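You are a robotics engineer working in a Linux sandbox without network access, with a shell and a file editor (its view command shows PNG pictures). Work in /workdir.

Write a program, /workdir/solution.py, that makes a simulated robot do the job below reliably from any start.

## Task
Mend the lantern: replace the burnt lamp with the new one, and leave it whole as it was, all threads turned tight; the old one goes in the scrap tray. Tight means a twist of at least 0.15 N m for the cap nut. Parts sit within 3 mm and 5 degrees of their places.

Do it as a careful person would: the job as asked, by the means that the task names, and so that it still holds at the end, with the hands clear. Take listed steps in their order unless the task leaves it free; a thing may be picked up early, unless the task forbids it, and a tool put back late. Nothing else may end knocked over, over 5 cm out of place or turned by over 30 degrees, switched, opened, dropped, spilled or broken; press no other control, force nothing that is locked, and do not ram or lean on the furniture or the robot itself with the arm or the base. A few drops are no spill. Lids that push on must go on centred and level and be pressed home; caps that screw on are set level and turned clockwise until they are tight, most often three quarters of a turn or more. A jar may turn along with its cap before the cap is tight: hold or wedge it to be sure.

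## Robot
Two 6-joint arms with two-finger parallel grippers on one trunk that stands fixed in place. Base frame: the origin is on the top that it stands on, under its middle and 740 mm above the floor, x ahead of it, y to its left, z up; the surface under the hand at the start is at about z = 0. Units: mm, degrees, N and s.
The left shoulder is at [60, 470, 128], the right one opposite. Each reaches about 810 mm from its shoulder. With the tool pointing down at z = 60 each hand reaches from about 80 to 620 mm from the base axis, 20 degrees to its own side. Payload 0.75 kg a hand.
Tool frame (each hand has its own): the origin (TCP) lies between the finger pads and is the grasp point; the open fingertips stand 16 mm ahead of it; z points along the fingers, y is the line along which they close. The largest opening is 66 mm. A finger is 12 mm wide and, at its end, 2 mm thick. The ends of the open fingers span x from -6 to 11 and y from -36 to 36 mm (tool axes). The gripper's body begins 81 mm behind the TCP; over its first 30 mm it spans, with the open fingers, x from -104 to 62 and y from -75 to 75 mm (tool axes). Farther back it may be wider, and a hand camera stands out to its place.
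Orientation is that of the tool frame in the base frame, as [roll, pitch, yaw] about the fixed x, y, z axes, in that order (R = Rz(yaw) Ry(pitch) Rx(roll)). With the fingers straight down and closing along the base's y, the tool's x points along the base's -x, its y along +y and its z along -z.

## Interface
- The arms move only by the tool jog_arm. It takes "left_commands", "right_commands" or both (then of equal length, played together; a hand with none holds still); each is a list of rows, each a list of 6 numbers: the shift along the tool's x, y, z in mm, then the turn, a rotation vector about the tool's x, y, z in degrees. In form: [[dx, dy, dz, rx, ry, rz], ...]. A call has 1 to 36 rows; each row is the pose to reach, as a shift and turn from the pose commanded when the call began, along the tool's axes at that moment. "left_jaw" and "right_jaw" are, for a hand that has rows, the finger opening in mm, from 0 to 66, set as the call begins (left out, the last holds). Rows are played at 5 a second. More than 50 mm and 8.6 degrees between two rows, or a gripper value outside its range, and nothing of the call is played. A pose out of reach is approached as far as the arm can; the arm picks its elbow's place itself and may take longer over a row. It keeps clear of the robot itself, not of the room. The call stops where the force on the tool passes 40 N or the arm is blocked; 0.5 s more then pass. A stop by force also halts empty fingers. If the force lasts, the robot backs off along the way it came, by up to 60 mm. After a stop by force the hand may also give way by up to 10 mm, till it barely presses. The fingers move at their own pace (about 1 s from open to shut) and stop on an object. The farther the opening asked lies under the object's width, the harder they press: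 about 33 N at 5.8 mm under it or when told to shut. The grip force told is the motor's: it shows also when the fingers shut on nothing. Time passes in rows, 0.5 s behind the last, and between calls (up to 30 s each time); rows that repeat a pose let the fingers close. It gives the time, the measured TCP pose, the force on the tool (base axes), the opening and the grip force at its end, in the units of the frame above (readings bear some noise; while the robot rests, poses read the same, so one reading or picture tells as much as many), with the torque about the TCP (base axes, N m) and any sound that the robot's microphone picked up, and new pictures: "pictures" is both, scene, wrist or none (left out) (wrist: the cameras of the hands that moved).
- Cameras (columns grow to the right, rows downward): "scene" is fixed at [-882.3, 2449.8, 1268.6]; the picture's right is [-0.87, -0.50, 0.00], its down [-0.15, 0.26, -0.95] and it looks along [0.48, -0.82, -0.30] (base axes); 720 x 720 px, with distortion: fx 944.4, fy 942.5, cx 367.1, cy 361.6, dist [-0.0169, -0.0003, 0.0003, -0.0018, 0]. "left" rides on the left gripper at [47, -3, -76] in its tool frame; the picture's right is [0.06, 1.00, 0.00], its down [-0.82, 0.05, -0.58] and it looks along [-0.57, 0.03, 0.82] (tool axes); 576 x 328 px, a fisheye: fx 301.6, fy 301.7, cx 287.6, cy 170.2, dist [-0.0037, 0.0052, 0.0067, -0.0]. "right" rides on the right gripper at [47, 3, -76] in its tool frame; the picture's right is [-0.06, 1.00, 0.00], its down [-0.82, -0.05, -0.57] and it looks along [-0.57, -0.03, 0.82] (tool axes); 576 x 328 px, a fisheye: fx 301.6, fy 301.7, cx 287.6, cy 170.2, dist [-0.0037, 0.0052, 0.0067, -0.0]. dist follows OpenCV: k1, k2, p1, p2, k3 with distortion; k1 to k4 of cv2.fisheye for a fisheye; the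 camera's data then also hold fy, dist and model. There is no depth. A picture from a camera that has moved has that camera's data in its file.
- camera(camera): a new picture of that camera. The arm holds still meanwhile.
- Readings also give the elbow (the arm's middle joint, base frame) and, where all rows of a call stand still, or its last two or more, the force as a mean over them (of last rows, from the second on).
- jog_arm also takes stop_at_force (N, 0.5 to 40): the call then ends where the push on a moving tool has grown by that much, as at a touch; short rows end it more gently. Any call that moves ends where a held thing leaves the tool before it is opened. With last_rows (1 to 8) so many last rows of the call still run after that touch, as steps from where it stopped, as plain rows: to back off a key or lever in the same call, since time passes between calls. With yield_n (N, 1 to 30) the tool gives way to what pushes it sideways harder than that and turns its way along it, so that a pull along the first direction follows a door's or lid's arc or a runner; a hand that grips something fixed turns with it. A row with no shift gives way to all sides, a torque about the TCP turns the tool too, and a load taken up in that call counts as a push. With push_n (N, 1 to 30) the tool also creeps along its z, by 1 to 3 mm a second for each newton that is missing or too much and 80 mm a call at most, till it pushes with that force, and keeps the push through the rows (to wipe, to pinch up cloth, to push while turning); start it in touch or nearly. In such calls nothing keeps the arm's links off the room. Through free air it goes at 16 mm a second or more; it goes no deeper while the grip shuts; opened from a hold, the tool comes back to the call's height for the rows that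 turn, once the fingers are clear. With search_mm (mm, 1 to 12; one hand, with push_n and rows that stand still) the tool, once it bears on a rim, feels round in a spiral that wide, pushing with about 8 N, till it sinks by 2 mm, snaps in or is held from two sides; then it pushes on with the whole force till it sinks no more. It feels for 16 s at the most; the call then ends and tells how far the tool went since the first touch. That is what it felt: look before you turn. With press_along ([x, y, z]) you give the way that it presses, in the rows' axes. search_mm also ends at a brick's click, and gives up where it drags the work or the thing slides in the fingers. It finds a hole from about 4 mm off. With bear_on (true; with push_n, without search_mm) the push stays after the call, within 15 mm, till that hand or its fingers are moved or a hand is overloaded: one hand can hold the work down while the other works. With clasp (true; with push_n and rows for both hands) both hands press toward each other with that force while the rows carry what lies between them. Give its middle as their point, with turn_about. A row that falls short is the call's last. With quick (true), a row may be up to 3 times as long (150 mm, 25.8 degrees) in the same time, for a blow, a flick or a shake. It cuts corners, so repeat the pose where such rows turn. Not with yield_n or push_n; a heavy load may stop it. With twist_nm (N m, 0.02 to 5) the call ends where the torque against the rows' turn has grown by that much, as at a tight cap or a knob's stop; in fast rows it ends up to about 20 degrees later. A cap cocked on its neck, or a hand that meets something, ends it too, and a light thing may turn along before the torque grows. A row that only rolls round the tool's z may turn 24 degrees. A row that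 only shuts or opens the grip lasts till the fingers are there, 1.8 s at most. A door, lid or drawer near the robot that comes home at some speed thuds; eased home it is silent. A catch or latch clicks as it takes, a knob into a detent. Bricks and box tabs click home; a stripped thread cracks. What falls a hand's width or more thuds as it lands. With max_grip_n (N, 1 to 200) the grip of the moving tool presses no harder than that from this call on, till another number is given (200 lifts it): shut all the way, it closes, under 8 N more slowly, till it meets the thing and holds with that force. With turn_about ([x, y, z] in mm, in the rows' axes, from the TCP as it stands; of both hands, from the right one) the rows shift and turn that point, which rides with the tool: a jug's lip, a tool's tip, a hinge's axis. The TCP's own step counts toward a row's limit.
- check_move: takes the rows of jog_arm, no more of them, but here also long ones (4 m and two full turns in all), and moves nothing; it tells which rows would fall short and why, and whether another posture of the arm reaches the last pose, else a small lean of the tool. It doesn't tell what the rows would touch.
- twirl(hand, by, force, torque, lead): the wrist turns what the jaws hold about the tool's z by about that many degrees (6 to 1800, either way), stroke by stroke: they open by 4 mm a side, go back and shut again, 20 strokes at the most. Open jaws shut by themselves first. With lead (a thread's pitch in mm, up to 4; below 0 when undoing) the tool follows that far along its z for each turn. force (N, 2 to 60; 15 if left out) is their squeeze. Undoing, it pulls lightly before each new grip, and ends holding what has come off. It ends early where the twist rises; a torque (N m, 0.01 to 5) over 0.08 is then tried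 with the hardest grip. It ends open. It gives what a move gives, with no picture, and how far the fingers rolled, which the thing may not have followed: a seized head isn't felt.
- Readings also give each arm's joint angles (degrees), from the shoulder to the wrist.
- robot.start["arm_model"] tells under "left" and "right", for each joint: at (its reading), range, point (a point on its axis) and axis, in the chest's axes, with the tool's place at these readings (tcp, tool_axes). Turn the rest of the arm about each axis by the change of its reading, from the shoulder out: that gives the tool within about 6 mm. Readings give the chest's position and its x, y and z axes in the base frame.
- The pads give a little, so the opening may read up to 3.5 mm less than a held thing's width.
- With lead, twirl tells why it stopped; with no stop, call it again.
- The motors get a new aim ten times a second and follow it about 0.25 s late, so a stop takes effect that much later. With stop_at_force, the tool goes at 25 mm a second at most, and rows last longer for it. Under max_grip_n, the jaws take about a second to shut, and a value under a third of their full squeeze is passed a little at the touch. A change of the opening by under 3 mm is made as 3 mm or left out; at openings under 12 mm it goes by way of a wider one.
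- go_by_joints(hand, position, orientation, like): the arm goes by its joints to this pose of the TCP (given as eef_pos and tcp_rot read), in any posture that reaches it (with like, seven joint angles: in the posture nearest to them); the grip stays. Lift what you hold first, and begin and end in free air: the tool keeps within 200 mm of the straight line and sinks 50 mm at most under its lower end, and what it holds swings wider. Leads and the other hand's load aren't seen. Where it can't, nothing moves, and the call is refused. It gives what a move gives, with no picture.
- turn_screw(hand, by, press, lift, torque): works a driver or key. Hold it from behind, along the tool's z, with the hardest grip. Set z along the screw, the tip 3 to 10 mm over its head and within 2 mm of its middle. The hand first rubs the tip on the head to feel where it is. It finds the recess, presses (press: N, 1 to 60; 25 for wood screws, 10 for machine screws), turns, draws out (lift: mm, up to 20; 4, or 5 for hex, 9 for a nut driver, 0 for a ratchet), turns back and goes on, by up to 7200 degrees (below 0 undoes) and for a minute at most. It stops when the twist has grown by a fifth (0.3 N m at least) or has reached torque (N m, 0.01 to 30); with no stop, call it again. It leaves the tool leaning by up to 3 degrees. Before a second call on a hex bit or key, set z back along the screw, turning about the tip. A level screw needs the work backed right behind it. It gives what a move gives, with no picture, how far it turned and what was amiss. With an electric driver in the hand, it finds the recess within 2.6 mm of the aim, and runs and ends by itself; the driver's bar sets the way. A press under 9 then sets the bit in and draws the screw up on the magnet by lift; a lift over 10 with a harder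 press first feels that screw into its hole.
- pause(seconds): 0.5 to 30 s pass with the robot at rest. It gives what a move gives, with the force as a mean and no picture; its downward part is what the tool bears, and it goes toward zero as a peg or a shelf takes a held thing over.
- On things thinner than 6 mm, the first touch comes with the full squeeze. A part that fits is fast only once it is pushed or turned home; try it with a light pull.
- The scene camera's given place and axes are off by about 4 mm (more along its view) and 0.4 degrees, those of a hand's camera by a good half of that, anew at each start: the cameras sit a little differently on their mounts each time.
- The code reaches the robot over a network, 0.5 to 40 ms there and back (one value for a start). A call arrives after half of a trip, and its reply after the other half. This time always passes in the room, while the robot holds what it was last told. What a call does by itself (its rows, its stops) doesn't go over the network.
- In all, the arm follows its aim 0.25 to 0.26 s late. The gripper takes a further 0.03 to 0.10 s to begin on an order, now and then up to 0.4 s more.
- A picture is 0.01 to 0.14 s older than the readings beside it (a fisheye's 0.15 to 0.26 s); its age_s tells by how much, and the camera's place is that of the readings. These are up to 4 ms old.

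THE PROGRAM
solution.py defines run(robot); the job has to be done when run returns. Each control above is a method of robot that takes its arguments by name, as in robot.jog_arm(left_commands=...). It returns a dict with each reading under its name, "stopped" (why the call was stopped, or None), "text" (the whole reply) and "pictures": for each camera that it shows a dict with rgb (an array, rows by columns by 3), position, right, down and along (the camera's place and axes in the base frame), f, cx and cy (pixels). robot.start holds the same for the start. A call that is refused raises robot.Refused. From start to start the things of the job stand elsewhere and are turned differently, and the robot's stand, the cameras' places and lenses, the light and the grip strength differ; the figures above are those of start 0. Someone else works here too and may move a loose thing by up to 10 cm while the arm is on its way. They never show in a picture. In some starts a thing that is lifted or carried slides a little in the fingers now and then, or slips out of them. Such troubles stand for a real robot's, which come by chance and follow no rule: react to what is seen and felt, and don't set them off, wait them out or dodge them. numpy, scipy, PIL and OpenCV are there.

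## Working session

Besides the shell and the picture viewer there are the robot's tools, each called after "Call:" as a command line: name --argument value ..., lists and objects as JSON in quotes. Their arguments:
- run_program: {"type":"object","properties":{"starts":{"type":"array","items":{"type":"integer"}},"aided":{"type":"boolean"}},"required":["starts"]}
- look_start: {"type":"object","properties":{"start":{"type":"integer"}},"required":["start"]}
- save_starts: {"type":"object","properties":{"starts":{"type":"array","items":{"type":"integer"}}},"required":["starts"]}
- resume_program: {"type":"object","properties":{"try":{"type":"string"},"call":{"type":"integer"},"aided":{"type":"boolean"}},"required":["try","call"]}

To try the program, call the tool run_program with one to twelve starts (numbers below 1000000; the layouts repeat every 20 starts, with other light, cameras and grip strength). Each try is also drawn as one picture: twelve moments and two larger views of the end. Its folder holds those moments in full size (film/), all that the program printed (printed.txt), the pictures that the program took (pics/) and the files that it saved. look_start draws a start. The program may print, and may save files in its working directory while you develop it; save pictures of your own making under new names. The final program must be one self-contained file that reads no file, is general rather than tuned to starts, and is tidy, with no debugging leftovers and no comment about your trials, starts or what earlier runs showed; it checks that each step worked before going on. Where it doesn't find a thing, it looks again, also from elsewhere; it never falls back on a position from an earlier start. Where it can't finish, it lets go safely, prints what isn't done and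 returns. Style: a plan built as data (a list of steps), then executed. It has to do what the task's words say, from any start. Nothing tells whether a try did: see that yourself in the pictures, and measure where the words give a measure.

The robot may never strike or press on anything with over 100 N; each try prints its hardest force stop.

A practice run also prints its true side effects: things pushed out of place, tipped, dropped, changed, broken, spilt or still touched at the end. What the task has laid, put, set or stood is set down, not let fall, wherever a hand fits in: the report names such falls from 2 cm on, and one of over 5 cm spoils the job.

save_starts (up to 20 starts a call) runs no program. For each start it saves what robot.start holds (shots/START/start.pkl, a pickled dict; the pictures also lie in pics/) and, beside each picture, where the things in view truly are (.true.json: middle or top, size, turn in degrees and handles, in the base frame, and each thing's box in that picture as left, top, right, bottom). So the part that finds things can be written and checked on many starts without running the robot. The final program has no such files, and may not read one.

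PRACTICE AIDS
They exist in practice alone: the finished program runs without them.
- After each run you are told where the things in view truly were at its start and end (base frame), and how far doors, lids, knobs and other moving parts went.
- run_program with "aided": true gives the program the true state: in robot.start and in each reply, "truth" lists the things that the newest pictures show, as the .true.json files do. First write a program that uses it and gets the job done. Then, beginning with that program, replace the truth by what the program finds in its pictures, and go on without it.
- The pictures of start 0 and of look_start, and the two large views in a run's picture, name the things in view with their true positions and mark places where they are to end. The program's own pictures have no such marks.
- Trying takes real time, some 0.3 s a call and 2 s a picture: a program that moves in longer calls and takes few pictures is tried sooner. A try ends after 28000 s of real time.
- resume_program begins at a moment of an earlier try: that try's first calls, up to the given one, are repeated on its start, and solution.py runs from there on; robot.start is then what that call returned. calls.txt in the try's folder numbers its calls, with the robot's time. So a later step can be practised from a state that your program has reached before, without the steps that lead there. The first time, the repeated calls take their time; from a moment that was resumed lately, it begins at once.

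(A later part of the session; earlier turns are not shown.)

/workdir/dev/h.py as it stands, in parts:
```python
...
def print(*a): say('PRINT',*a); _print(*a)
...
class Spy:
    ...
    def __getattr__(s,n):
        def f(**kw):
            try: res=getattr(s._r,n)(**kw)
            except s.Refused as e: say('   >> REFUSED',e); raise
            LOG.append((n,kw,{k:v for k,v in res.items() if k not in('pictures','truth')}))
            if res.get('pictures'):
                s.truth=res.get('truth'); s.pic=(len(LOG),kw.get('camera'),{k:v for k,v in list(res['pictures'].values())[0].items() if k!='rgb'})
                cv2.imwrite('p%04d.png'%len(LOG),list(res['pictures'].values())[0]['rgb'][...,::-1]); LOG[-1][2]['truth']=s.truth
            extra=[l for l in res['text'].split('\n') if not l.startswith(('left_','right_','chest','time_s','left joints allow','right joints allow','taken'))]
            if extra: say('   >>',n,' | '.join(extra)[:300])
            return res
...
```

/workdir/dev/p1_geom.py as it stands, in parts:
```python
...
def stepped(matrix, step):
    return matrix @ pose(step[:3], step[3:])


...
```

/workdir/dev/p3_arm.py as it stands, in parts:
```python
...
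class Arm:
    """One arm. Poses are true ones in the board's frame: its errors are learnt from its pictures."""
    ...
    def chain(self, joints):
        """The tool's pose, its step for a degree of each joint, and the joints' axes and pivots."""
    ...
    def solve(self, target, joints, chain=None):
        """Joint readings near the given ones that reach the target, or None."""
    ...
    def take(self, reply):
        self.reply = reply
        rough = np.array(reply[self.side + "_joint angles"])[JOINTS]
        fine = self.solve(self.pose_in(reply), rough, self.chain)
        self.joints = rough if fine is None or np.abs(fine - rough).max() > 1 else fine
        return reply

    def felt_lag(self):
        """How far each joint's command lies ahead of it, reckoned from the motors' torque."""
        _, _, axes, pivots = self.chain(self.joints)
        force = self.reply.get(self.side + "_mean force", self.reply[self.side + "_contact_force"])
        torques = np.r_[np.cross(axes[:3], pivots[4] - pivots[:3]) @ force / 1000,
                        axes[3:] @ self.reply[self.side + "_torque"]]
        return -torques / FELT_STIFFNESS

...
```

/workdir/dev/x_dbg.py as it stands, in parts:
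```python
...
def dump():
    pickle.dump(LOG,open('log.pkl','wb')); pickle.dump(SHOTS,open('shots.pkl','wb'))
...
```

```bash
cd /workdir && sed -i "s/'right joints allow','taken')/'right joints allow','taken','head pan')/" dev/h.py && for f in runs/025_start*/dbg.txt; do sed -i '/>> [a-z_]* head pan, tilt: [^|]*$/d' $f; done; awk '/^#361/{f=1} f' runs/025_start3/dbg.txt | cut -c1-200 | head -24; for s in 0 1 2 3 4 9 10 11 12 13 14 15; do echo "--- $s"; grep "   grip \[" runs/025_start$s/dbg.txt | sed 's/  */ /g; s/\[ /[/; s/grip //' | awk '{printf "%s%s,%s,%s/%s,%s ", "",$2,$3,$4,$5,$6}' | sed 's/\[//g'; echo; done
```

```text
#361 look 45 l [ 0. -0.  0.  0.  0. -0.] 
#361       new lamp 0.82 [ -55.5 -124.8   42.6   -0.2   -0.3    0.1] TRUE-me [-0.4 -1.  -1.1] tilt 1
#361    grip [  2.3  -0.1  -5.3  -0.1   0.4 -90.1]
#361 PRINT put the new lamp in: the hand has no room there
#362 ease_to l t 617.1 [ -56.2 -127.2   99.5    0.3   -0.8  -90.1] F [1.9, -5.0, 0.4] Tz -0.03 w 21.6 27.6 q6 -17
#363 ease_to l t 618.3 [ -56.5 -127.3   97.     0.4   -0.8  -90.1] F [-1.2, 2.1, -1.6] Tz 0.04 w 21.6 28.8 q6 -17
#364    >> jog_arm head pan, tilt: [-11.6, 53.9] | stops so far: 1, the hardest at 122 N | stopped in row 3 (left hand): the force on the tool passed its limit at 122 N (the readings are from after th
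#364 PRINT getting clear: the left arm stopped: stopped in row 3 (left hand): the force on the tool passed its limit at 122 N (the readings are from after the stop); the commanded pose is now the meas
#365    >> jog_arm head pan, tilt: [-11.6, 53.9] | stops so far: 1, the hardest at 122 N
#365 travel l t 622.6 [ -1.3  19.2 155.6   0.8  -0.3 -89.8] F [3.1, -5.5, -1.1] Tz 0.05 w 65.5 0.0 q6 -30
#366    >> jog_arm head pan, tilt: [-11.6, 53.9] | stops so far: 1, the hardest at 122 N
#367 look 46 l [ 0.  -0.1 -0.1 -0.   0.   0. ] board 0.78
#367       base 0.86 [-0.6  0.9  0.1  0.2 -0.2  0.1] TRUE-me [ 0.3 -0.7 -0.1] tilt 0
#367       lower ring 0.92 [-0.9  0.8 45.2  0.1  0.1  0.3] TRUE-me [-0.1  0.2  0.3] tilt 0
#368    >> jog_arm head pan, tilt: [-11.6, 53.9] | stops so far: 1, the hardest at 122 N
#368 travel l t 626.3 [ -61.5 -102.8  164.    -0.    -0.1  -90.1] F [-3.8, 13.3, -3.8] Tz 0.02 w 65.5 0.1 q6 -18
#369    >> jog_arm head pan, tilt: [-11.6, 53.9] | stops so far: 1, the hardest at 122 N
#370 look 47 l [-0.  -0.   0.   0.   0.  -0.1] board 0.88
#370       new lamp 0.10 [ -56.2 -128.9   36.3    0.1   -0.7    0. ] TRUE-me [-194.9    8.3  -56.8] tilt 90
#370 PRINT put the new lamp in: the new lamp is not to be seen
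#371    >> jog_arm head pan, tilt: [-11.6, 53.9] | stops so far: 1, the hardest at 122 N
#371 ease_to l t 628.6 [ -61.8 -102.3  159.1    0.2   -0.6  -90. ] F [1.4, -4.1, -0.3] Tz -0.04 w 65.5 0.0 q6 -18
#372    >> jog_arm head pan, tilt: [-11.6, 53.9] | stops so far: 1, the hardest at 122 N
#372 ease_to l t 629.8 [ -61.8 -101.9  155.     0.3   -0.9  -90. ] F [2.6, -10.2, 2.9] Tz -0.02 w 65.5 0.0 q6 -18
--- 0
-0.1,0.,-0./0.4,0. 0.,-0.,-0.2/0.1,0.2 0.2,-0.,-0.3/0.1,0.5 0.,0.,-0.3/0.3,0.3 1.8,0.2,0.3/-0.6,-0.2 1.8,0.1,0.2/-0.6,-0.1 2.3,0.2,-0.8/-0.2,-0.2 2.3,0.2,-0.8/-0.2,-0.2 2.2,0.1,0.1/0.1,0.2 2.2,0.1,0.2/0.,0.1 1.4,0.2,-1.2/1.,-0.3 2.,0.1,-2./0.9,-0.4 1.9,0.1,-1.6/-0.4,-0.2 1.9,0.1,-1.6/-0.6,-0.2 2.3,-0.1,-1.4/0.,0.7 2.3,-0.1,-1.5/0.,0.9 2.3,-0.1,-2.5/0.4,0. 2.7,0.1,0.3/0.,-0.1 2.7,0.1,0.3/0.1,-0.1 4.,-0.,-1.3/0.7,-0.5 2.9,0.1,-0.8/0.3,0.1 2.9,0.1,-0.9/0.3,0.1 3.6,-0.1,-2./1.5,-0.5 
--- 1
0.4,0.2,-0.3/-0.,-0.6 0.5,0.1,-0.6/0.,-0.4 0.4,0.,-0./-0.,0.3 0.5,0.1,-0.2/-0.2,-0.1 1.6,0.1,-0.7/-0.5,0.1 1.6,0.1,-0.7/-0.4,0.1 2.1,0.,-0.8/-0.2,0.4 2.1,0.,-0.9/-0.2,0.4 1.5,0.1,-0.1/-0.6,-0. 1.6,0.1,-0.2/-0.6,-0.1 1.3,0.2,1./1.2,-0.6 1.8,0.2,0.3/0.9,-0.8 2.7,0.1,-1.7/0.1,0.1 2.7,0.1,-1.5/-0.,-0.1 1.7,0.1,0.1/0.1,-0.3 1.7,0.1,0.2/0.1,-0.3 1.6,0.2,0.3/0.,-0.2 3.1,0.,-1.4/0.6,-0.1 2.7,0.1,0./0.2,-0.1 2.6,0.1,0.1/0.3,-0.1 3.2,-0.2,-0.9/1.8,-0.1 2.4,0.2,-1.2/0.2,-0.3 2.4,0.2,-1.2/0.1,-0.4 2.5,-0.1,-2./1.9,-0.1 
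--- 2
0.3,0.1,0.1/-0.2,-0.2 0.5,0.,-0.2/-0.5,0.2 0.7,-0.,-0.1/-0.3,0.1 0.7,0.,0.1/-0.9,0.2 1.6,0.2,-0.3/-0.4,-0.3 1.7,0.1,-0.3/-0.4,-0.2 1.7,0.2,0.1/-0.4,-0.1 1.7,0.2,0./-0.3,-0.1 2.7,0.1,-0.3/-0.2,-0. 2.8,-0.,-0.4/-0.3,-0.1 0.1,0.2,0.8/1.1,-0.5 0.8,0.1,0./0.7,-0.5 1.7,0.,-0.7/0.2,0.1 1.6,0.,-0.6/-0.2,-0.1 3.3,0.,-0.5/0.1,-0.1 3.3,0.1,-0.6/0.2,-0. 2.,0.1,-1./0.1,0.2 2.,0.1,-1./0.1,0.1 2.,0.1,-1./0.1,0.1 1.8,0.1,0.2/0.4,0.1 1.7,0.1,0.3/0.4,0. 0.7,0.1,0.5/-1.3,-0.3 0.9,0.2,0.1/-1.4,-0.6 0.7,-0.1,-0.3/-0.3,0.6 0.6,0.,-0.1/-0.3,0. 
--- 3
-1.2,0.2,0.5/0.2,-0.3 -1.1,0.2,0.4/-0.,-0.4 0.,0.1,-1.1/0.,-0.3 0.,0.1,-1.1/-0.2,-0.4 1.9,0.,0.3/-0.1,0.3 2.,-0.,0.2/-0.,0.3 1.5,0.2,-0.6/0.1,-0.2 1.4,0.2,-0.6/0.1,-0.2 1.6,0.1,-0.1/-0.4,-0.1 1.6,0.1,-0.1/-0.4,-0.1 1.8,0.1,-0.5/1.,-0.2 2.1,0.1,-1./0.8,-0.6 2.3,-0.1,-5.3/-0.1,0.4 
--- 4
0.4,0.1,-0.1/0.3,-0.3 0.5,0.1,-0.2/0.,-0.1 -0.,0.,-0.3/0.2,0.1 -0.1,0.1,-0.2/0.5,0.1 2.,0.,0.4/-0.2,0.3 2.1,0.,0.4/-0.2,0.3 2.9,0.2,-0.9/-0.9,-0.2 2.9,0.2,-1./-0.9,-0.2 2.4,0.1,0.8/0.,0. 2.5,0.1,0.8/-0.1,-0. 1.7,0.2,0.4/1.1,-0.7 1.9,0.2,-0./0.6,-1. 1.,-0.,-2./-0.2,0.3 1.,-0.,-2./-0.2,0.2 3.1,0.1,-0.8/-0.,-0.2 3.,0.1,-0.7/0.,-0.2 2.5,-0.,-0.3/0.2,0.3 2.5,0.1,-0.2/0.2,0.2 2.5,0.1,-0.2/0.2,0.2 2.6,0.1,-0.8/0.2,-0. 2.6,0.1,-0.7/0.2,-0. -0.1,-0.,0.1/0.3,0.2 -0.,0.,-0.1/0.3,0. -0.3,0.1,-0.1/-0.1,-0.2 -0.3,0.1,-0.1/0.1,-0.4 
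--- 9
-0.1,0.1,-0.1/0.1,0. 0.1,-0.1,-0.5/-0.2,0.1 0.4,0.1,-0.7/-0.,-0. 0.2,0.1,-0.5/0.3,-0.1 2.1,0.1,-0.3/-0.4,0. 2.1,0.1,-0.4/-0.3,0.1 2.5,0.2,-1.2/-0.3,-0.2 2.5,0.2,-1.3/-0.2,-0.2 2.8,0.1,0./-0.2,0.2 2.8,0.,0./-0.3,0. 0.1,0.2,0.3/1.,-0.5 0.8,0.1,-0.6/0.5,-0.6 2.2,0.,-0.6/0.1,0.4 2.3,-0.,-0.7/-0.1,0.2 2.2,0.2,0.1/0.5,-1. 2.3,0.3,0.1/0.6,-0.8 1.1,0.,-0.3/0.,0.4 0.9,0.1,2.3/-0.,-0. 0.9,0.2,2.3/-0.4,-0.1 1.,-0.,2.1/0.3,1.2 1.8,0.1,0.3/0.1,-0. 1.7,0.1,0.3/0.1,-0.1 
--- 10
-0.1,0.1,0.7/0.1,0.2 0.1,-0.,0.4/-0.1,0.5 0.1,0.,-0.7/-0.2,0.4 0.1,0.1,-0.6/-0.2,0.1 2.1,0.1,-0.1/-0.2,-0.1 2.1,0.1,-0.2/-0.1,-0.1 3.,0.1,0.3/-0.3,0. 3.,0.1,0.2/-0.3,-0. 2.,0.1,0./0.2,-0.1 2.,0.1,0./0.1,-0.2 1.7,0.2,-0.3/1.2,-0.8 2.,0.2,-0.8/0.8,-1.1 2.7,-0.4,-3.3/-0.,1.5 
--- 11
1.,0.1,0.4/-0.5,-0.1 1.,0.,0.2/-0.5,0. 0.2,-0.,-0.1/0.1,0.2 0.2,-0.,-0.1/0.3,0.3 2.,0.1,1.2/-0.4,-0.1 2.1,0.1,1.2/-0.3,-0. 2.8,0.2,-0.8/-0.,-0.2 2.8,0.1,-0.8/0.,-0.3 2.5,0.,0.5/-0.2,0.2 2.5,0.,0.5/-0.3,0.2 1.7,0.1,1.1/1.1,-0.4 2.2,0.1,0.5/0.7,-0.5 2.8,-0.1,-0.1/-0.,0.8 2.8,-0.1,-0.2/-0.1,0.6 2.7,0.1,-0.3/0.3,-0.4 2.7,0.1,-0.2/0.3,-0.3 2.6,-0.1,0.3/0.2,0.5 2.6,0.,0.3/0.1,0.4 2.4,0.,0.3/0.9,0.4 2.,0.,0.7/0.2,0. 1.9,0.1,0.8/0.2,0. 0.,-0.1,0.4/0.2,0.4 0.,-0.,0.3/0.3,0.2 0.8,0.1,-0./-0.3,-0.3 0.8,0.1,-0./-0.3,-0.2 
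--- 12
0.2,0.1,0.5/-0.4,-0.1 0.2,0.1,0.3/-0.3,0. 0.6,0.,0.4/-0.6,0.1 0.5,0.,0.4/-0.1,0.1 2.5,0.1,1./-0.2,0. 2.5,0.1,0.9/-0.1,0.1 1.8,0.2,-0.4/-0.6,-0.1 1.8,0.1,-0.4/-0.5,-0.1 1.8,0.,0.8/-0.3,0.4 1.9,-0.,0.6/-0.2,0.4 1.9,0.2,0.8/1.2,-0.8 2.3,0.2,0.1/0.9,-0.9 2.4,0.4,-0.7/0.,-1.4 2.5,0.4,-0.7/-0.2,-1.5 2.3,0.1,-0.5/0.2,0.5 2.3,0.,-0.5/0.3,0.5 3.,0.1,0.1/0.2,0.2 3.,0.1,0.1/0.1,0.2 3.,0.1,0.1/0.1,0.2 3.1,0.1,0.1/-0.6,0.1 2.7,0.2,-0.7/0.1,-0.3 2.7,0.2,-0.7/0.,-0.3 0.2,0.1,0.2/-0.2,-0.3 0.2,0.2,0.3/-0.,-0.5 1.3,0.,-0.8/-0.1,0. 1.3,0.1,-0.9/0.1,-0.3 
--- 13
-0.,0.1,-0.6/0.4,-0.2 0.,0.2,-0.8/0.2,-0.4 0.,0.1,-0.3/0.3,-0.1 0.1,0.1,-0.4/0.2,-0.1 1.8,0.,-1.2/-0.1,0.4 1.8,0.,-1.2/-0.1,0.4 1.5,0.1,-0.7/-0.6,0.1 1.5,0.1,-0.7/-0.5,0.1 3.1,0.1,-0.4/-0.2,-0.3 3.1,0.,-0.4/-0.3,-0.3 0.8,0.2,-0.3/0.9,-0.5 1.4,0.1,-1.1/0.5,-0.6 2.3,0.1,-0.2/-0.2,0.1 2.3,0.,-0.2/-0.4,0. 
--- 14
0.4,0.1,0.6/0.1,-0.1 0.7,-0.,-0.1/-0.2,0.2 -0.,-0.,1.2/0.,0.4 -0.,0.,1.1/-0.2,0.3 1.5,0.1,-0.6/-0.5,-0. 1.5,0.1,-0.7/-0.5,0. 2.4,0.2,-0.9/-0.2,0. 2.4,0.1,-0.9/-0.2,0. 1.6,0.1,-0.3/-0.2,-0.1 1.6,0.1,-0.4/-0.2,-0.2 1.4,0.2,-1.2/1.2,-0.6 1.9,0.2,-1.9/0.8,-0.8 1.4,-0.2,-1.2/-0.2,1.1 1.4,-0.2,-1.2/-0.4,0.9 2.8,0.1,-0.3/0.4,-0.3 2.8,0.2,-0.3/0.4,-0.3 3.2,-0.,-1.3/2.1,-0.3 2.4,0.3,0.1/0.2,-1. 2.5,0.2,0.6/0.1,-0.5 2.5,0.1,-0.5/0.1,0.1 2.4,0.2,-0.5/0.1,0.1 2.4,0.1,-0.5/0.2,0.1 2.3,0.1,-0.8/0.2,0.2 2.3,0.1,-0.8/0.1,0.2 0.7,-0.,-0.7/-0.4,0.1 0.8,0.1,-0.8/-0.2,-0.1 1.1,0.,0.2/-0.2,0. 1.,0.1,0.3/0.1,-0.4 1.3,0.1,2.8/0.1,-0.5 
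--- 15
0.8,0.1,-0.2/0.3,-0. 0.9,0.1,-0.4/0.1,0.1 0.1,0.,-1.1/-0.1,-0.1 -1.2,0.1,-1.2/0.2,-0.1 2.1,0.,0.1/-0.2,0.5 2.1,-0.,0.1/-0.1,0.6 2.5,0.2,0.4/-0.4,-0.3 2.4,0.2,0.3/-0.4,-0.3 1.3,0.,0.3/-0.5,0.1 1.3,-0.,0.3/-0.5,0. 0.4,0.2,0.1/1.3,-0.7 1.,0.1,-0.7/0.8,-0.7 2.7,0.1,0.4/-0.4,-0.3 2.7,0.1,0.5/-0.5,-0.4 2.7,0.1,0.4/0.1,-0.5 2.7,0.2,0.4/0.2,-0.5 
```

View /workdir/runs/025_start3/film.png

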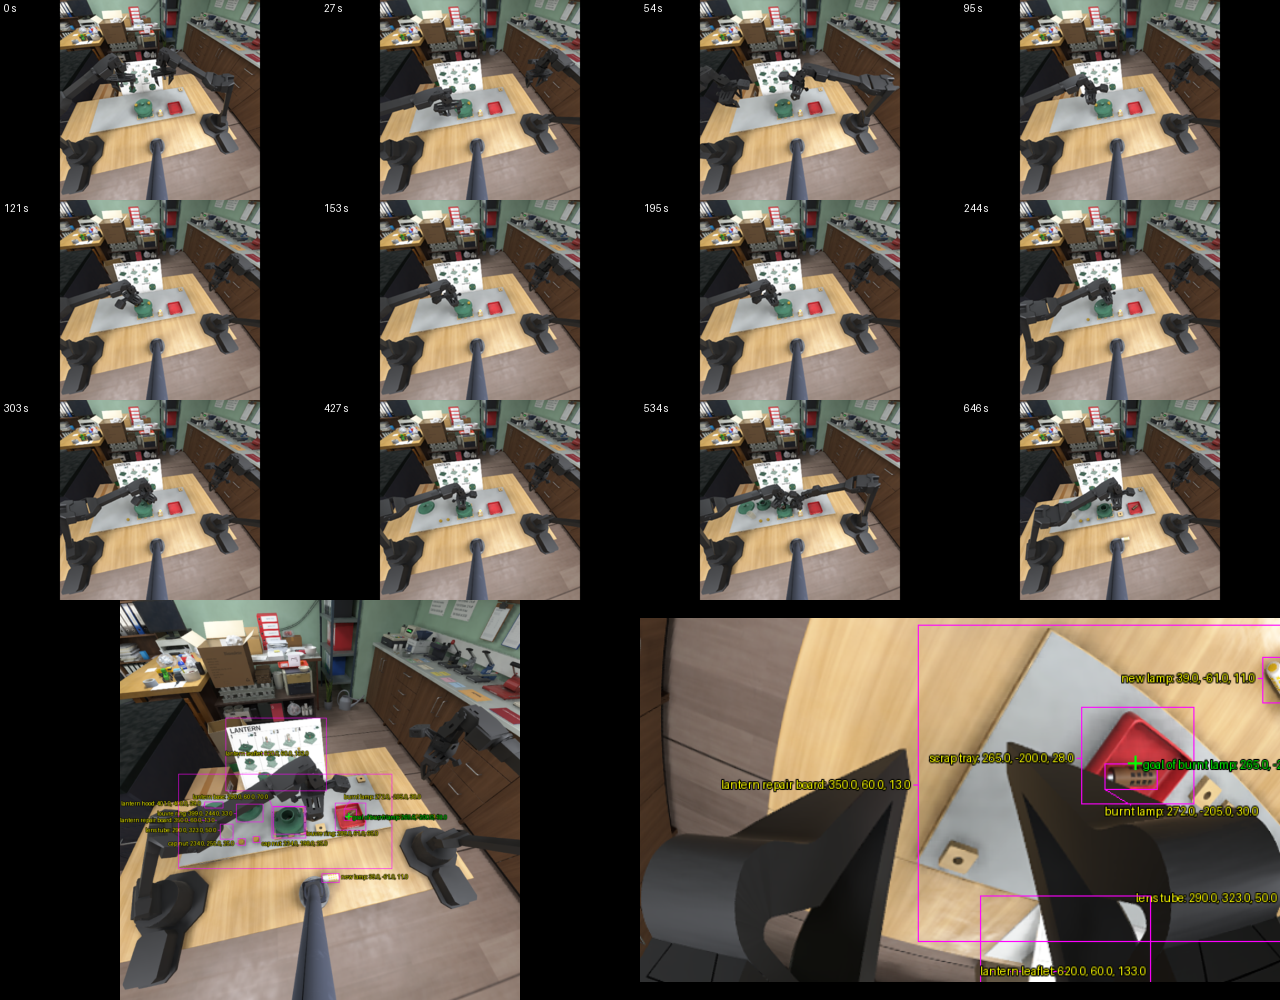

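```bash
cd /workdir && cat > dev/raw.py <<'EOF'
# python3 dev/raw.py 025_start3 first last
import pickle, sys, numpy as np
np.set_printoptions(precision=2,suppress=True,linewidth=200)
L=pickle.load(open(f'/workdir/runs/{sys.argv[1]}/log.pkl','rb'))
for i in range(int(sys.argv[2])-1,int(sys.argv[3])):
    n,k,r=L[i]
    if n!='jog_arm': continue
    s='left' if 'left_commands' in k else 'right'
    print(i+1,r['time_s'],len(k[s+'_commands']),np.array(k[s+'_commands'][0]).round(1),np.array(k[s+'_commands'][-1]).round(1),r[s+'_eef_pos'],np.array(r[s+'_joint angles'])[[0,1,3,5]],r[s+'_contact_force'],r[s+'_grip_width'],r['stopped'] and 'STOP' or '')
EOF
python3 dev/raw.py 025_start3 344 365 | sed 's/  */ /g'; python3 -c "
import pickle
L=pickle.load(open('runs/025_start3/log.pkl','rb')); print(L[363][2]['text'])"; grep -n "^36[3-5]" runs/025_start3/calls.txt | cut -c1-250
```

```text
344 593.0 5 [ 0.2 -0.8 -0.9 -0.2 -0.5 0. ] [-0.4 0.2 19.1 -0. 0. -0.2] [225.5, -72.3, 103.2] [71.4 48. 38.7 92. ] [1.3, -5.0, 0.3] 33.6 
345 594.5 4 [ 0.4 0.1 -5.1 -0.3 -0.5 -0.1] [ 0. -0.1 -0.6 0. -0.1 -0. ] [226.0, -71.2, 98.4] [71.4 48. 39.6 91.5] [3.2, -12.8, -0.6] 33.6 
346 595.9 4 [-1.2 -1.1 -9.9 -0.1 -0.9 0.4] [ 0.2 -0.1 -1. 0. -0. 0.1] [225.7, -71.6, 103.5] [71.4 47.5 39.5 91.5] [5.0, -12.8, 1.7] 33.6 
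347 597.2 4 [-1. 0.3 -8.7 -0.4 -0.7 -0.1] [ 0.1 -0. 0.2 0. 0.1 0. ] [225.5, -70.8, 102.7] [71.4 47.5 39.7 91.6] [5.7, -15.5, 2.9] 33.6 
348 598.5 4 [-1.3 0.3 -9.4 -0.5 -0.8 -0.1] [-0.2 0. -0.5 -0.1 0. 0. ] [225.8, -72.5, 108.9] [71.4 47.3 38.8 91.9] [-1.7, 3.1, -1.3] 33.6 
349 600.8 8 [-0.1 -0.3 -1.2 -0. -0.5 0. ] [ 1. 1.5 22.2 0. -0.1 -0.3] [225.0, -71.3, 78.7] [71.4 47.7 43.9 87.3] [-0.6, 2.6, -3.0] 33.6 
350 602.1 4 [-1.4 0.4 -8.8 -0.5 -0.8 -0.1] [ 0.1 -0. 0.1 -0.1 0. -0. ] [225.6, -72.9, 85.1] [71.5 47.6 42.7 88. ] [3.7, -10.0, 1.0] 33.6 
351 603.4 4 [ 0.3 0.3 -3.2 -0.3 -0.4 -0.1] [ 0.1 0.1 1.3 -0. 0. -0. ] [225.8, -71.2, 79.3] [71.5 47.5 44.1 87.1] [1.7, -3.3, -1.7] 33.6 
352 604.8 4 [-1.5 -0.5 -8.7 -0.2 -0.8 -0.1] [ 0.2 -0.1 0.2 0. 0.1 -0. ] [225.3, -72.3, 84.1] [71.5 47.4 43.3 87.7] [3.9, -9.8, 1.2] 33.6 
353 606.1 4 [ 0.1 0.3 -4.3 -0.4 -0.4 -0.1] [-0.1 0. 0.2 -0.1 -0. 0. ] [225.5, -71.1, 78.9] [71.5 47.4 44.3 86.9] [3.6, -12.3, 0.3] 33.6 
354 607.4 4 [-1.3 0.3 -9.5 -0.3 -0.7 -0.1] [ 0.1 -0.1 -0.6 0.1 0.1 0. ] [225.3, -71.4, 84.3] [71.5 47.3 43.4 87.7] [2.7, -9.8, 2.5] 33.6 
355 608.7 4 [-1.2 0.8 -3.2 -0.2 -0.1 -0.1] [-0.5 0.1 -1. -0. 0. 0. ] [225.5, -73.2, 90.0] [71.5 47.3 42.5 88.3] [1.0, -2.1, 1.6] 33.6 
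356 610.1 4 [ 0.2 0.3 -4.3 -0.5 -0.6 -0.1] [-0.1 0. 0.2 -0.2 -0.2 -0. ] [225.0, -71.6, 82.5] [71.5 47.3 43.8 87.4] [-1.4, 5.9, -2.4] 33.6 
357 611.4 4 [-1.6 0.4 -9.1 -0.5 -0.9 -0.1] [-0.2 0. -0.2 -0.1 -0.1 -0. ] [225.8, -72.9, 85.7] [71.5 47.3 43.3 87.5] [3.0, -9.1, 1.2] 33.6 
358 612.9 3 [0. 0. 0. 0. 0. 0.] [0. 0. 0. 0. 0. 0.] [225.6, -72.3, 82.6] [71.5 47.3 43.9 87.1] [5.3, -15.2, 3.0] 21.6 
359 614.9 7 [-0.8 -0.4 -2.2 0.1 -0.2 0.2] [ -0.5 -1.4 -13.9 0.2 0.2 0.4] [225.2, -72.5, 105.3] [71.5 47. 40.1 90.8] [-4.2, 13.3, -2.6] 21.6 
360 615.6 1 [0. 0. 0. 0. 0. 0.] [0. 0. 0. 0. 0. 0.] [225.2, -72.5, 105.3] [71.5 47. 40.1 90.8] [-3.5, 12.8, -1.9] 21.6 
362 617.1 3 [-0.2 -0.2 -1.2 -0. -0.1 -0. ] [-0.6 -0.5 -3.6 -0. -0.4 -0.1] [224.7, -72.2, 101.4] [71.5 47.1 40.6 90.5] [1.9, -5.0, 0.4] 21.6 
363 618.3 3 [ 0.2 -0.1 1.3 0.1 0.1 -0. ] [ 0.5 -0.2 3.9 0.2 0.3 -0. ] [224.5, -72.3, 99.0] [71.5 47.1 41. 90.1] [-1.2, 2.1, -1.6] 21.6 
364 619.7 3 [0. 0. 0. 0. 0. 0.] [0. 0. 0. 0. 0. 0.] [224.8, -72.9, 104.3] [71.5 47. 40.2 90.7] [1.3, -4.4, 3.1] 32.7 STOP
365 622.6 12 [ 6.6 -3.8 -20.1 -0. -0.1 0.1] [142.2 53.6 -74.5 -1.3 -1.2 -1. ] [279.8, 73.3, 157.2] [58.9 17.9 79.6 80.6] [3.1, -5.5, -1.1] 65.5 
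time_s: 619.7
left_eef_pos: [224.8, -72.9, 104.3]
left_tcp_rot: [-176.2, 3.4, 90.9]
left_contact_force: [1.3, -4.4, 3.1]
left_mean force: [-2.06, 3.55, 4.67]
left_torque: [0.29, 0.02, -0.08]
left_grip_width: 32.7
left_finger_force: 0.1
left_joint angles: [71.5, 47.0, 0.0, 40.2, 4.6, 90.7, -17.6]
left_elbow: [143.1, 222.9, 289.1]
right_eef_pos: [247.0, -438.5, 258.3]
right_tcp_rot: [-179.6, 2.1, -149.7]
right_contact_force: [0.6, 0.4, -0.1]
right_mean force: [-0.18, 0.03, 0.24]
right_torque: [0.01, 0.03, -0.03]
right_grip_width: 30.1
right_finger_force: 0.2
right_joint angles: [9.2, -33.2, 0.0, 114.3, 0.3, 96.7, -21.1]
right_elbow: [-53.0, -487.9, 412.0]
left joints allow a turn about the tool's z of: [150.0, -190.0]
chest position: [-0.1, 0.1, 127.9]
chest axes: [[1.0, 0.0, 0.0], [0.0, 1.0, 0.0], [0.0, 0.0, 1.0]]
head pan, tilt: [-11.6, 53.9]
stops so far: 1, the hardest at 122 N
stopped in row 3 (left hand): the force on the tool passed its limit at 122 N (the readings are from after the stop); the commanded pose is now the measured one
363:363 618.3 s jog_arm
364:364 619.7 s jog_arm
365:365 622.6 s jog_arm
```

```bash
cd /workdir && cat > dev/n1.py <<'EOF'
import glob,pickle,sys
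exec(''.join(open(f).read() for f in sorted(glob.glob('/workdir/dev/p[1-9]_*.py'))))
np.set_printoptions(precision=2,suppress=True,linewidth=200)
class R: pass
D=[]
for s in (0,1,2,3,4,9,10,11,12,13,14,15):
    R.start=pickle.load(open(f'/workdir/shots/{s}/start.pkl','rb')); a=Arm(R,'left')
    L=pickle.load(open(f'/workdir/runs/025_start{s}/log.pkl','rb')); prev=None
    for i,(n,k,r) in enumerate(L):
        if 'left_eef_pos' not in r: continue
        a.take(r); cur=(a.joints.copy(),a.felt_lag(),'left_mean force' in r)
        if prev is not None and n=='jog_arm' and 'left_commands' in k and not r['stopped']:
            rows=np.array(k['left_commands']); c0=prev[0]+prev[1]*[1,1,1,0,0,0]; T=a.chain(c0)[0]
            if np.abs(rows).max()<15:
                c1=a.solve(stepped(T,rows[-1]),c0,a.chain); cp=a.solve(stepped(T,rows[0]),c0,a.chain)
                kind='zero' if np.abs(rows).max()<1e-6 else 'settle' if len(rows)==4 and np.allclose(rows[0],rows[1]) else 'other'
                D.append(dict(s=s,i=i+1,kind=kind,q0=prev[0],q1=cur[0],l0=prev[1],l1=cur[1],dc=c1-c0,dp=cp-c0,J=a.chain(c0)[1],T=T,jaw='left_jaw' in k,n=len(rows)))
        prev=cur
pickle.dump(D,open('/workdir/tmp/n1.pkl','wb'))
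EOF
python3 dev/n1.py && python3 -c "
import pickle,numpy as np
np.set_printoptions(precision=2,suppress=True,linewidth=200)
D=pickle.load(open('tmp/n1.pkl','rb'))
for kind in ('zero','settle'):
  for lo,hi in ((30,50),(50,70),(70,90),(90,105),(105,120),(120,160)):
    E=[d for d in D if d['kind']==kind and lo<d['q0'][2]<hi and not d['jaw']]
    if len(E)<4: continue
    r=np.array([d['l1']-d['l0']-(d['dc']-(d['q1']-d['q0'])) for d in E])
    print(kind,lo,hi,len(E),'res std',r.std(0),'corr12 %.2f'%np.corrcoef(r[:,1],r[:,2])[0,1],'move std',np.array([d['q1']-d['q0']-d['dc'] for d in E]).std(0))
for d in D:
  if d['s']==3 and 344<d['i']<365: print(d['i'],d['kind'],'lag0',d['l0'][1:3],'push',d['dp'][1:3],'dc',d['dc'][1:3],'dq',(d['q1']-d['q0'])[1:3],'lag1',d['l1'][1:3],'res',(d['l1']-d['l0']-(d['dc']-(d['q1']-d['q0'])))[1:3])
"
```

```text
zero 30 50 7 res std [0.33 0.06 0.04 0.13 0.07 0.27] corr12 -0.04 move std [0.01 0.02 0.03 0.04 0.02 0.02]
zero 50 70 108 res std [0.33 0.11 0.11 0.16 0.09 0.2 ] corr12 0.14 move std [0.02 0.03 0.07 0.03 0.06 0.03]
zero 70 90 288 res std [0.26 0.12 0.12 0.16 0.14 0.2 ] corr12 0.10 move std [0.01 0.02 0.04 0.04 0.07 0.03]
zero 90 105 103 res std [0.22 0.1  0.1  0.15 0.1  0.23] corr12 0.08 move std [0.01 0.02 0.03 0.03 0.05 0.04]
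zero 105 120 86 res std [0.24 0.11 0.12 0.15 0.11 0.21] corr12 0.16 move std [0.02 0.03 0.03 0.03 0.06 0.03]
zero 120 160 141 res std [0.2  0.09 0.1  0.2  0.12 0.2 ] corr12 0.18 move std [0.04 0.02 0.02 0.04 0.04 0.05]
settle 30 50 12 res std [0.63 0.36 0.63 0.57 0.43 0.21] corr12 -0.72 move std [0.03 0.2  0.76 0.13 0.45 0.14]
settle 50 70 93 res std [0.53 0.27 0.47 0.43 0.41 0.22] corr12 -0.24 move std [0.07 0.14 0.32 0.12 0.21 0.17]
settle 70 90 656 res std [0.46 0.24 0.4  0.35 0.35 0.32] corr12 -0.07 move std [0.07 0.11 0.21 0.12 0.19 0.22]
settle 90 105 320 res std [0.47 0.23 0.38 0.37 0.34 0.33] corr12 -0.14 move std [0.08 0.12 0.17 0.14 0.19 0.24]
settle 105 120 31 res std [0.51 0.23 0.36 0.43 0.36 0.41] corr12 -0.36 move std [0.06 0.17 0.17 0.17 0.17 0.27]
settle 120 160 53 res std [0.36 0.22 0.32 0.42 0.3  0.33] corr12 -0.19 move std [0.15 0.26 0.18 0.16 0.18 0.29]
345 settle lag0 [-0.37  0.  ] push [-0.82  0.57] dc [-0.14  0.15] dq [-0.    0.91] lag1 [-1.31 -0.17] res [-0.8   0.59]
346 settle lag0 [-1.31 -0.17] push [-0.77 -0.42] dc [-0.09 -0.01] dq [-0.58  0.12] lag1 [-0.74  0.15] res [0.09 0.45]
347 settle lag0 [-0.74  0.15] push [-0.55 -0.62] dc [ 0.13 -0.2 ] dq [0.05 0.05] lag1 [-0.64  0.31] res [0.03 0.41]
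348 settle lag0 [-0.64  0.31] push [-0.6  -0.66] dc [ 0.06 -0.21] dq [-0.14 -0.9 ] lag1 [-0.05 -0.16] res [ 0.37 -1.15]
350 settle lag0 [-0.66 -0.46] push [-0.72 -0.32] dc [-0.03  0.07] dq [-0.09 -1.05] lag1 [-0.56  0.16] res [ 0.04 -0.5 ]
351 settle lag0 [-0.56  0.16] push [-0.68  0.67] dc [-0.    0.25] dq [-0.08  1.25] lag1 [-0.77 -0.24] res [-0.29  0.6 ]
352 settle lag0 [-0.77 -0.24] push [-0.64 -0.45] dc [ 0.04 -0.04] dq [-0.03 -0.85] lag1 [-0.49  0.2 ] res [ 0.21 -0.37]
353 settle lag0 [-0.49  0.2 ] push [-0.67  0.43] dc [0.01 0.01] dq [-0.11  1.19] lag1 [-0.9   0.11] res [-0.52  1.08]
354 settle lag0 [-0.9   0.11] push [-0.58 -0.72] dc [ 0.1 -0.3] dq [-0.19 -0.67] lag1 [-0.09  0.4 ] res [ 0.52 -0.08]
355 settle lag0 [-0.09  0.4 ] push [ 0.19 -0.97] dc [ 0.19 -0.55] dq [ 0.1  -1.27] lag1 [0.27 0.24] res [ 0.27 -0.89]
356 settle lag0 [0.27 0.24] push [-0.98  1.03] dc [-0.31  0.61] dq [0.05 1.32] lag1 [-0.21 -0.38] res [-0.12  0.09]
357 settle lag0 [-0.21 -0.38] push [-0.72 -0.37] dc [-0.04  0.03] dq [-0.03 -0.54] lag1 [-0.42  0.2 ] res [-0.21 -0.  ]
358 zero lag0 [-0.42  0.2 ] push [0. 0.] dc [0. 0.] dq [-0.09  0.75] lag1 [-0.26  0.55] res [0.08 1.1 ]
359 other lag0 [-0.26  0.55] push [ 0.03 -0.47] dc [ 0.24 -3.12] dq [-0.34 -3.69] lag1 [ 0.51 -0.29] res [ 0.2  -1.41]
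360 zero lag0 [ 0.51 -0.29] push [0. 0.] dc [0. 0.] dq [0. 0.] lag1 [ 0.46 -0.32] res [-0.05 -0.03]
362 other lag0 [ 0.46 -0.32] push [-0.13  0.02] dc [-0.4   0.07] dq [0.23 0.32] lag1 [-0.36  0.03] res [-0.19  0.61]
363 other lag0 [-0.36  0.03] push [0.08 0.11] dc [0.23 0.32] dq [0.02 0.43] lag1 [-0.25 -0.23] res [-0.1  -0.15]
```

```bash
cd /workdir; cat dev/mont.py; cat dev/v.py; for s in 9 10 13 15; do ls runs/025_start$s/p0*.png | tail -1; done > tmp/l.txt; python3 dev/mont.py tmp/a.png 2 1 $(cat tmp/l.txt)
```

```text
import sys, cv2, numpy as np
# usage: mont.py out cols scale files...   (hand pictures are turned by 180 degrees)
out, cols, sc = sys.argv[1], int(sys.argv[2]), float(sys.argv[3])
ims = []
for f in sys.argv[4:]:
    im = cv2.imread(f)
    if im.shape[:2] == (328, 576): im = im[::-1, ::-1].copy()
    im = cv2.resize(im, None, fx=sc, fy=sc, interpolation=cv2.INTER_CUBIC if sc > 1 else cv2.INTER_AREA)
    cv2.putText(im, f.split('/')[-1][:-4], (4, 14), 0, 0.5, (0, 255, 255), 1)
    ims.append(im)
h = max(i.shape[0] for i in ims); w = max(i.shape[1] for i in ims)
ims = [np.pad(i, ((0, h - i.shape[0]), (0, w - i.shape[1]), (0, 0))) for i in ims]
while len(ims) % cols: ims.append(ims[0] * 0)
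cv2.imwrite(out, np.vstack([np.hstack(ims[i:i + cols]) for i in range(0, len(ims), cols)]))
# offline viewer:  python3 dev/v.py raw|fit SCALE RUN_startS:idx[,idx] ...
import glob,pickle,sys
exec(''.join(open(f).read() for f in sorted(glob.glob('/workdir/dev/p[1-9]_*.py'))))
np.set_printoptions(precision=2, suppress=True, linewidth=200)
_s=open('/workdir/dev/ba.py').read(); exec(_s[_s.index('def draw'):_s.index('def adjust')])
def shots(run):
    d=glob.glob(f'/workdir/runs/{run.replace("/","_start")}')[0]; S=pickle.load(open(d+'/shots.pkl','rb'))
    for s in S: s['dir']=d
    return S
def rebuild(s):
    v=View({**s['pic'],'rgb':cv2.imread(s['dir']+'/p%04d.png'%s['call'])[...,::-1]},s['place']); v.hide_fingers(s['mount'],s['opening'],3)
    W={'board':Body('board',BOARD,np.eye(4)),'tray':Body('tray',TRAY),**make_parts()}; W={k:b for k,b in W.items() if k=='board' or k in s['bodies']}
    for k,p in s['bodies'].items(): W[k].place=p
    return v,W
def p6(T): return np.r_[T[:3,3],np.degrees(np.arcsin(np.clip(T[:2,2],-1,1)))*np.sign(T[2,2]),heading_of(T)].round(1)
if __name__=='__main__':
    mode,sc=sys.argv[1],float(sys.argv[2]); ims=[]
    for a in sys.argv[3:]:
        r,idx,*name=a.split(':'); S=shots(r)
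        for i in map(int,idx.split(',')):
            v,W=rebuild(S[i]); crop=(carry(W[name[0]].place,(0,0,getattr(W[name[0]],'hold',0)*.75)),(400,400)) if name else None
            ims.append(draw(v,list(W.values()) if mode=='fit' else [],sc,crop,text=f'{r}:{i}'))
    sheet(ims,min(len(ims),1740//ims[0].shape[1]))
```

View /workdir/tmp/a.png

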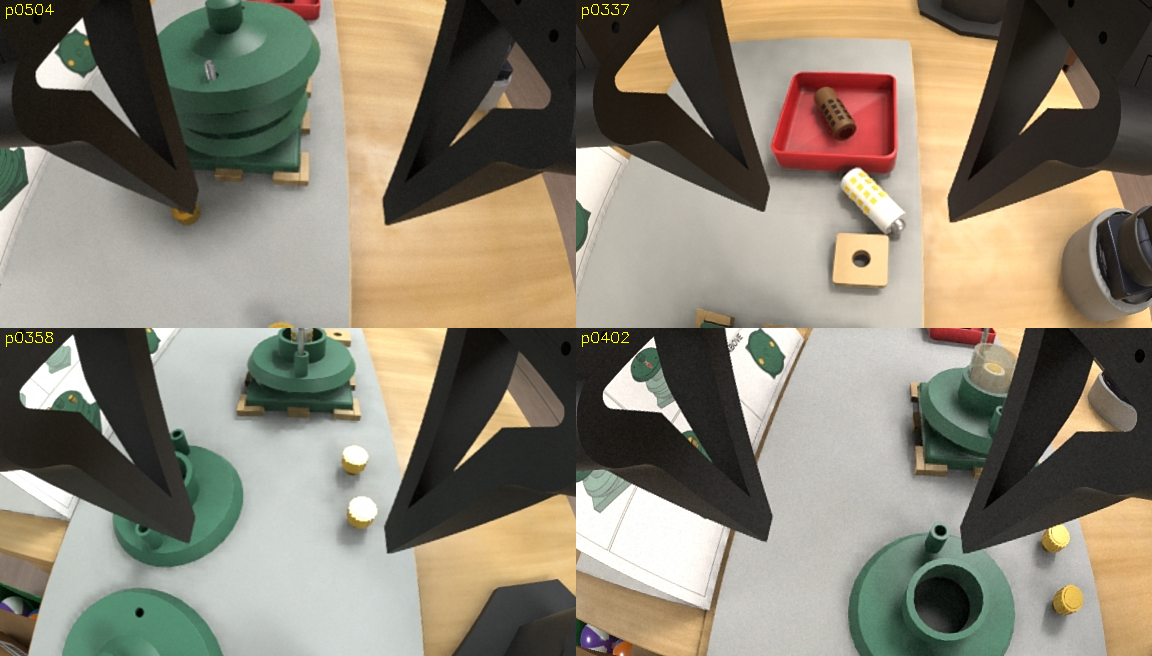

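```bash
cd /workdir; grep -h TWIST runs/025_start*/dbg.txt | tr '\n' ' '; echo; awk '/=== STEP 12/{f=1} /=== STEP 13/{f=0} f' runs/025_start9/dbg.txt | sed 's/  */ /g' | cut -c1-120 | sed -n '14,40p'; echo; awk '/=== STEP 15/{f=1} f' runs/025_start14/dbg.txt | sed 's/  */ /g' | cut -c1-120 | sed -n '16,40p'; python3 -c "
import pickle
L=pickle.load(open('runs/025_start9/log.pkl','rb'))
print([(i+1,[(t['centre'],t.get('yaw')) for t in r['truth'] if 'nut' in t['name']][:1]) for i,(n,k,r) in enumerate(L) if r.get('truth') and 470<i<490])"
```

```text
#529 TWIST 0.28 #649 TWIST 0.28 #630 TWIST 0.35 #743 TWIST 0.32 #596 TWIST 0.35 #723 TWIST 0.28 #567 TWIST 0.29 #672 TWIST 0.28 #571 TWIST 0.40 #686 TWIST 0.29 
#374 travel l t 629.1 [108.8 182. 70.4 0.5 0.1 -89.7] F [5.6, -2.8, -0.9] Tz 0.0 w 65.9 0.0 q6 -65
#375 travel l t 631.5 [109.3 181.2 48.4 0.6 0.1 -89.6] F [-0.3, 0.0, -2.7] Tz 0.04 w 65.9 0.0 q6 -65
#383 settle 8 [-1. 0.2 -0.5 -0.3 -0.1 0.2]
#384 grip l t 643.5 [108.8 182.6 50.3 0.5 0. -89.4] F [2.7, -0.8, 0.5] Tz 0.0 w 54.2 27.0 q6 -65
#385 travel l t 647.4 [108.9 183.2 99.4 0.9 -0.1 -89.1] F [4.1, -2.0, -1.3] Tz 0.0 w 54.2 27.3 q6 -64
#387 look 57 l [ 0. 0. 0. -0. 0. 0.] 
#387 upper ring 0.95 [108.5 184.3 62.8 0.5 -0.1 0.7] TRUE-me [ 0.3 -1.3 -0.3] tilt 0
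#387 grip [ 1.1 0. -0.3 0. 0.4 -89.8]
#388 travel l t 651.7 [ 1.4 1.7 159.8 0.5 -0.7 -89.6] F [0.5, 0.2, -0.3] Tz 0.0 w 53.8 26.3 q6 -35
#390 look 58 l [ 0. 0. -0. -0. 0. -0.] 
#390 upper ring 0.90 [ 1.2 2.9 120.6 0.5 -0.7 -3.9] TRUE-me [-0.4 0.3 -0.1] tilt 1
#390 grip [ 0.9 0.1 2.3 -0. -0. -85.8]
#391 travel l t 653.8 [ 0.8 0.8 155.1 -0. -0.6 -85.5] F [-1.2, 2.4, -3.2] Tz -0.03 w 53.8 26.6 q6 -31
#403 settle 12 [-0.7 -0.7 0.2 -0.2 -0.4 0.1]
#404 dip l t 671.4 [ 0.2 -0.4 147.8 0.8 -1.3 -85.7] F [-1.3, 2.5, 0.9] Tz 0.01 w 53.8 26.4 q6 -31
#406 look 59 l [ 0. -0. -0. 0. 0. -0.] 
#406 upper ring 0.89 [ -0.3 1.2 108.4 0.8 -1. -0. ] TRUE-me [0. 0.1 0.1] tilt 1
#406 grip [ 0.9 0.2 2.3 -0.4 -0.1 -85.7]
#407 travel l t 673.6 [ 1.1 -0.7 140.8 0.3 -0.9 -85.8] F [4.4, -6.9, 1.2] Tz 0.02 w 53.8 26.1 q6 -31
#416 settle 9 [-0.1 -0.2 -1.9 -0.2 -0.3 0.6]
#417 dip l t 687.2 [ 0.4 -1.3 139.2 0.4 -0.9 -85.2] F [-6.0, 6.1, 12.0] Tz 0.2 w 53.8 26.8 q6 -30
#418 travel l t 688.8 [ 0.1 -0.8 140.1 0.5 -1. -85.5] F [1.8, -6.0, -2.9] Tz 0.19 w 53.8 27.1 q6 -30
#420 look 60 l [-0. 0. 0. -0. -0. -0.] 
#420 upper ring 0.91 [ 0.4 1.1 101.1 -0.7 -1.4 -1.4] TRUE-me [-0.2 -0.7 -0.6] tilt 2
#420 grip [ 1. -0. 2.1 0.3 1.2 -84.1]
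#421 travel l t 690.8 [ 1.1 0. 139.6 1.5 -0.1 -84.7] F [2.8, -4.3, 2.2] Tz 0.01 w 53.8 26.2 q6 -31
#426 settle 5 [-0.1 -0.3 -0.9 -0.2 -0.2 0. ]

#618 travel l t 994.0 [-53.1 193. 60.7 -0.1 0.4 -89.7] F [-0.1, -0.2, 0.1] Tz 0.03 w 19.3 33.4 q6 -47
#620 look 82 l [-0. 0. 0. -0. -0. 0.] 
#620 right nut 0.96 [-53.1 193.8 36.5 -0.2 0.7 0.2] TRUE-me [ 0.1 -0.9 -0.7] tilt 0
#620 grip [ 1.1 0. 0.2 -0.2 0. -89.9]
#621 travel l t 999.0 [ 1.7 -46.6 158.9 0.3 -0.9 -89.6] F [-1.4, 2.3, -1.2] Tz 0.01 w 19.3 33.2 q6 -29
#623 look 83 l [ 0. 0. -0. -0. 0. 0.] 
#623 right nut 0.96 [ 1.5 -45.1 134.6 0.7 -1. 0.3] TRUE-me [-0.6 -0.7 0.2] tilt 1
#623 grip [ 1. 0.1 0.3 0.1 -0.4 -89.9]
#624 travel l t 1001.2 [ -0.4 -48.3 148.2 -0.1 -0.7 -90. ] F [4.0, -7.7, 1.5] Tz 0.03 w 19.3 33.3 q6 -29
#633 settle 9 [ 0.4 -0.1 -1.7 -0.2 -0.4 0. ]
#634 dip l t 1014.9 [ -0.7 -48.3 148.4 -0.1 -0.5 -89.8] F [-1.0, 1.9, 8.6] Tz -0.03 w 19.3 32.8 q6 -29
#635 travel l t 1016.5 [ -0.5 -48.1 152.4 -0.2 -0.5 -89.9] F [-0.9, 2.7, -3.6] Tz 0.01 w 19.3 33.5 q6 -29
#637 look 84 l [-0. 0. -0. -0. 0. 0.] 
#637 right nut 0.96 [ -0.5 -46.6 125.9 0.4 -0.6 0. ] TRUE-me [-0.6 -0.3 -1.1] tilt 0
#637 grip [ 1.3 0.1 2.8 0.1 -0.5 -89.9]
#638 travel l t 1018.6 [ -0.9 -47.8 151. -0.3 -0.5 -89.8] F [-0.8, 1.5, -3.2] Tz -0.02 w 19.3 33.1 q6 -29
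#650 settle 12 [-0.6 -0.1 -3.5 -0.3 -0.3 0.1]
#651 dip l t 1036.2 [ -0.2 -48. 148.5 -0.2 -0.7 -89.8] F [-5.1, 8.5, 3.9] Tz -0.02 w 19.3 33.3 q6 -29
#652 travel l t 1037.5 [ -0.3 -47.9 148.4 -0.6 0.1 -89.9] F [3.9, -5.5, 9.7] Tz 0.01 w 19.3 32.8 q6 -29
#653 ease_to l t 1038.6 [ -0.3 -47.9 148.5 -0.6 0.2 -89.9] F [0.6, -0.9, 2.4] Tz 0.03 w 19.3 33.3 q6 -29
#654 roll_to l t 1040.5 [ -1.1 -46.7 147.9 -0.5 -0.3 134.4] F [0.9, -1.6, 4.4] Tz 0.06 w 19.3 33.3 q6 -165
#655 ease_to l t 1041.6 [ -1.1 -46.7 148. -0.5 -0.3 134.2] F [-1.6, 1.9, -3.7] Tz 0.0 w 19.3 33.2 q6 -165
#656 grip l t 1043.3 [ -1.1 -46.6 148.1 -0.5 -0.3 134.2] F [-2.9, 4.3, -2.2] Tz 0.01 w 30.4 0.1 q6 -165
#657 roll_to l t 1047.0 [ -0.5 -46.8 148.2 -0.7 -0.1 104. ] F [1.3, -4.2, 0.5] Tz 0.03 w 30.4 0.1 q6 165
#659 settle 2 [-0.4 0.2 -0.1 -0.3 -0.2 0. ]
[(475, [([235.0, 249.0, 25.0], -166.0)]), (478, [([235.0, 249.0, 25.0], -166.0)]), (481, [([235.0, 249.0, 25.0], -166.0)]), (484, [([320.0, 212.0, 25.0], -98.0)])]
```

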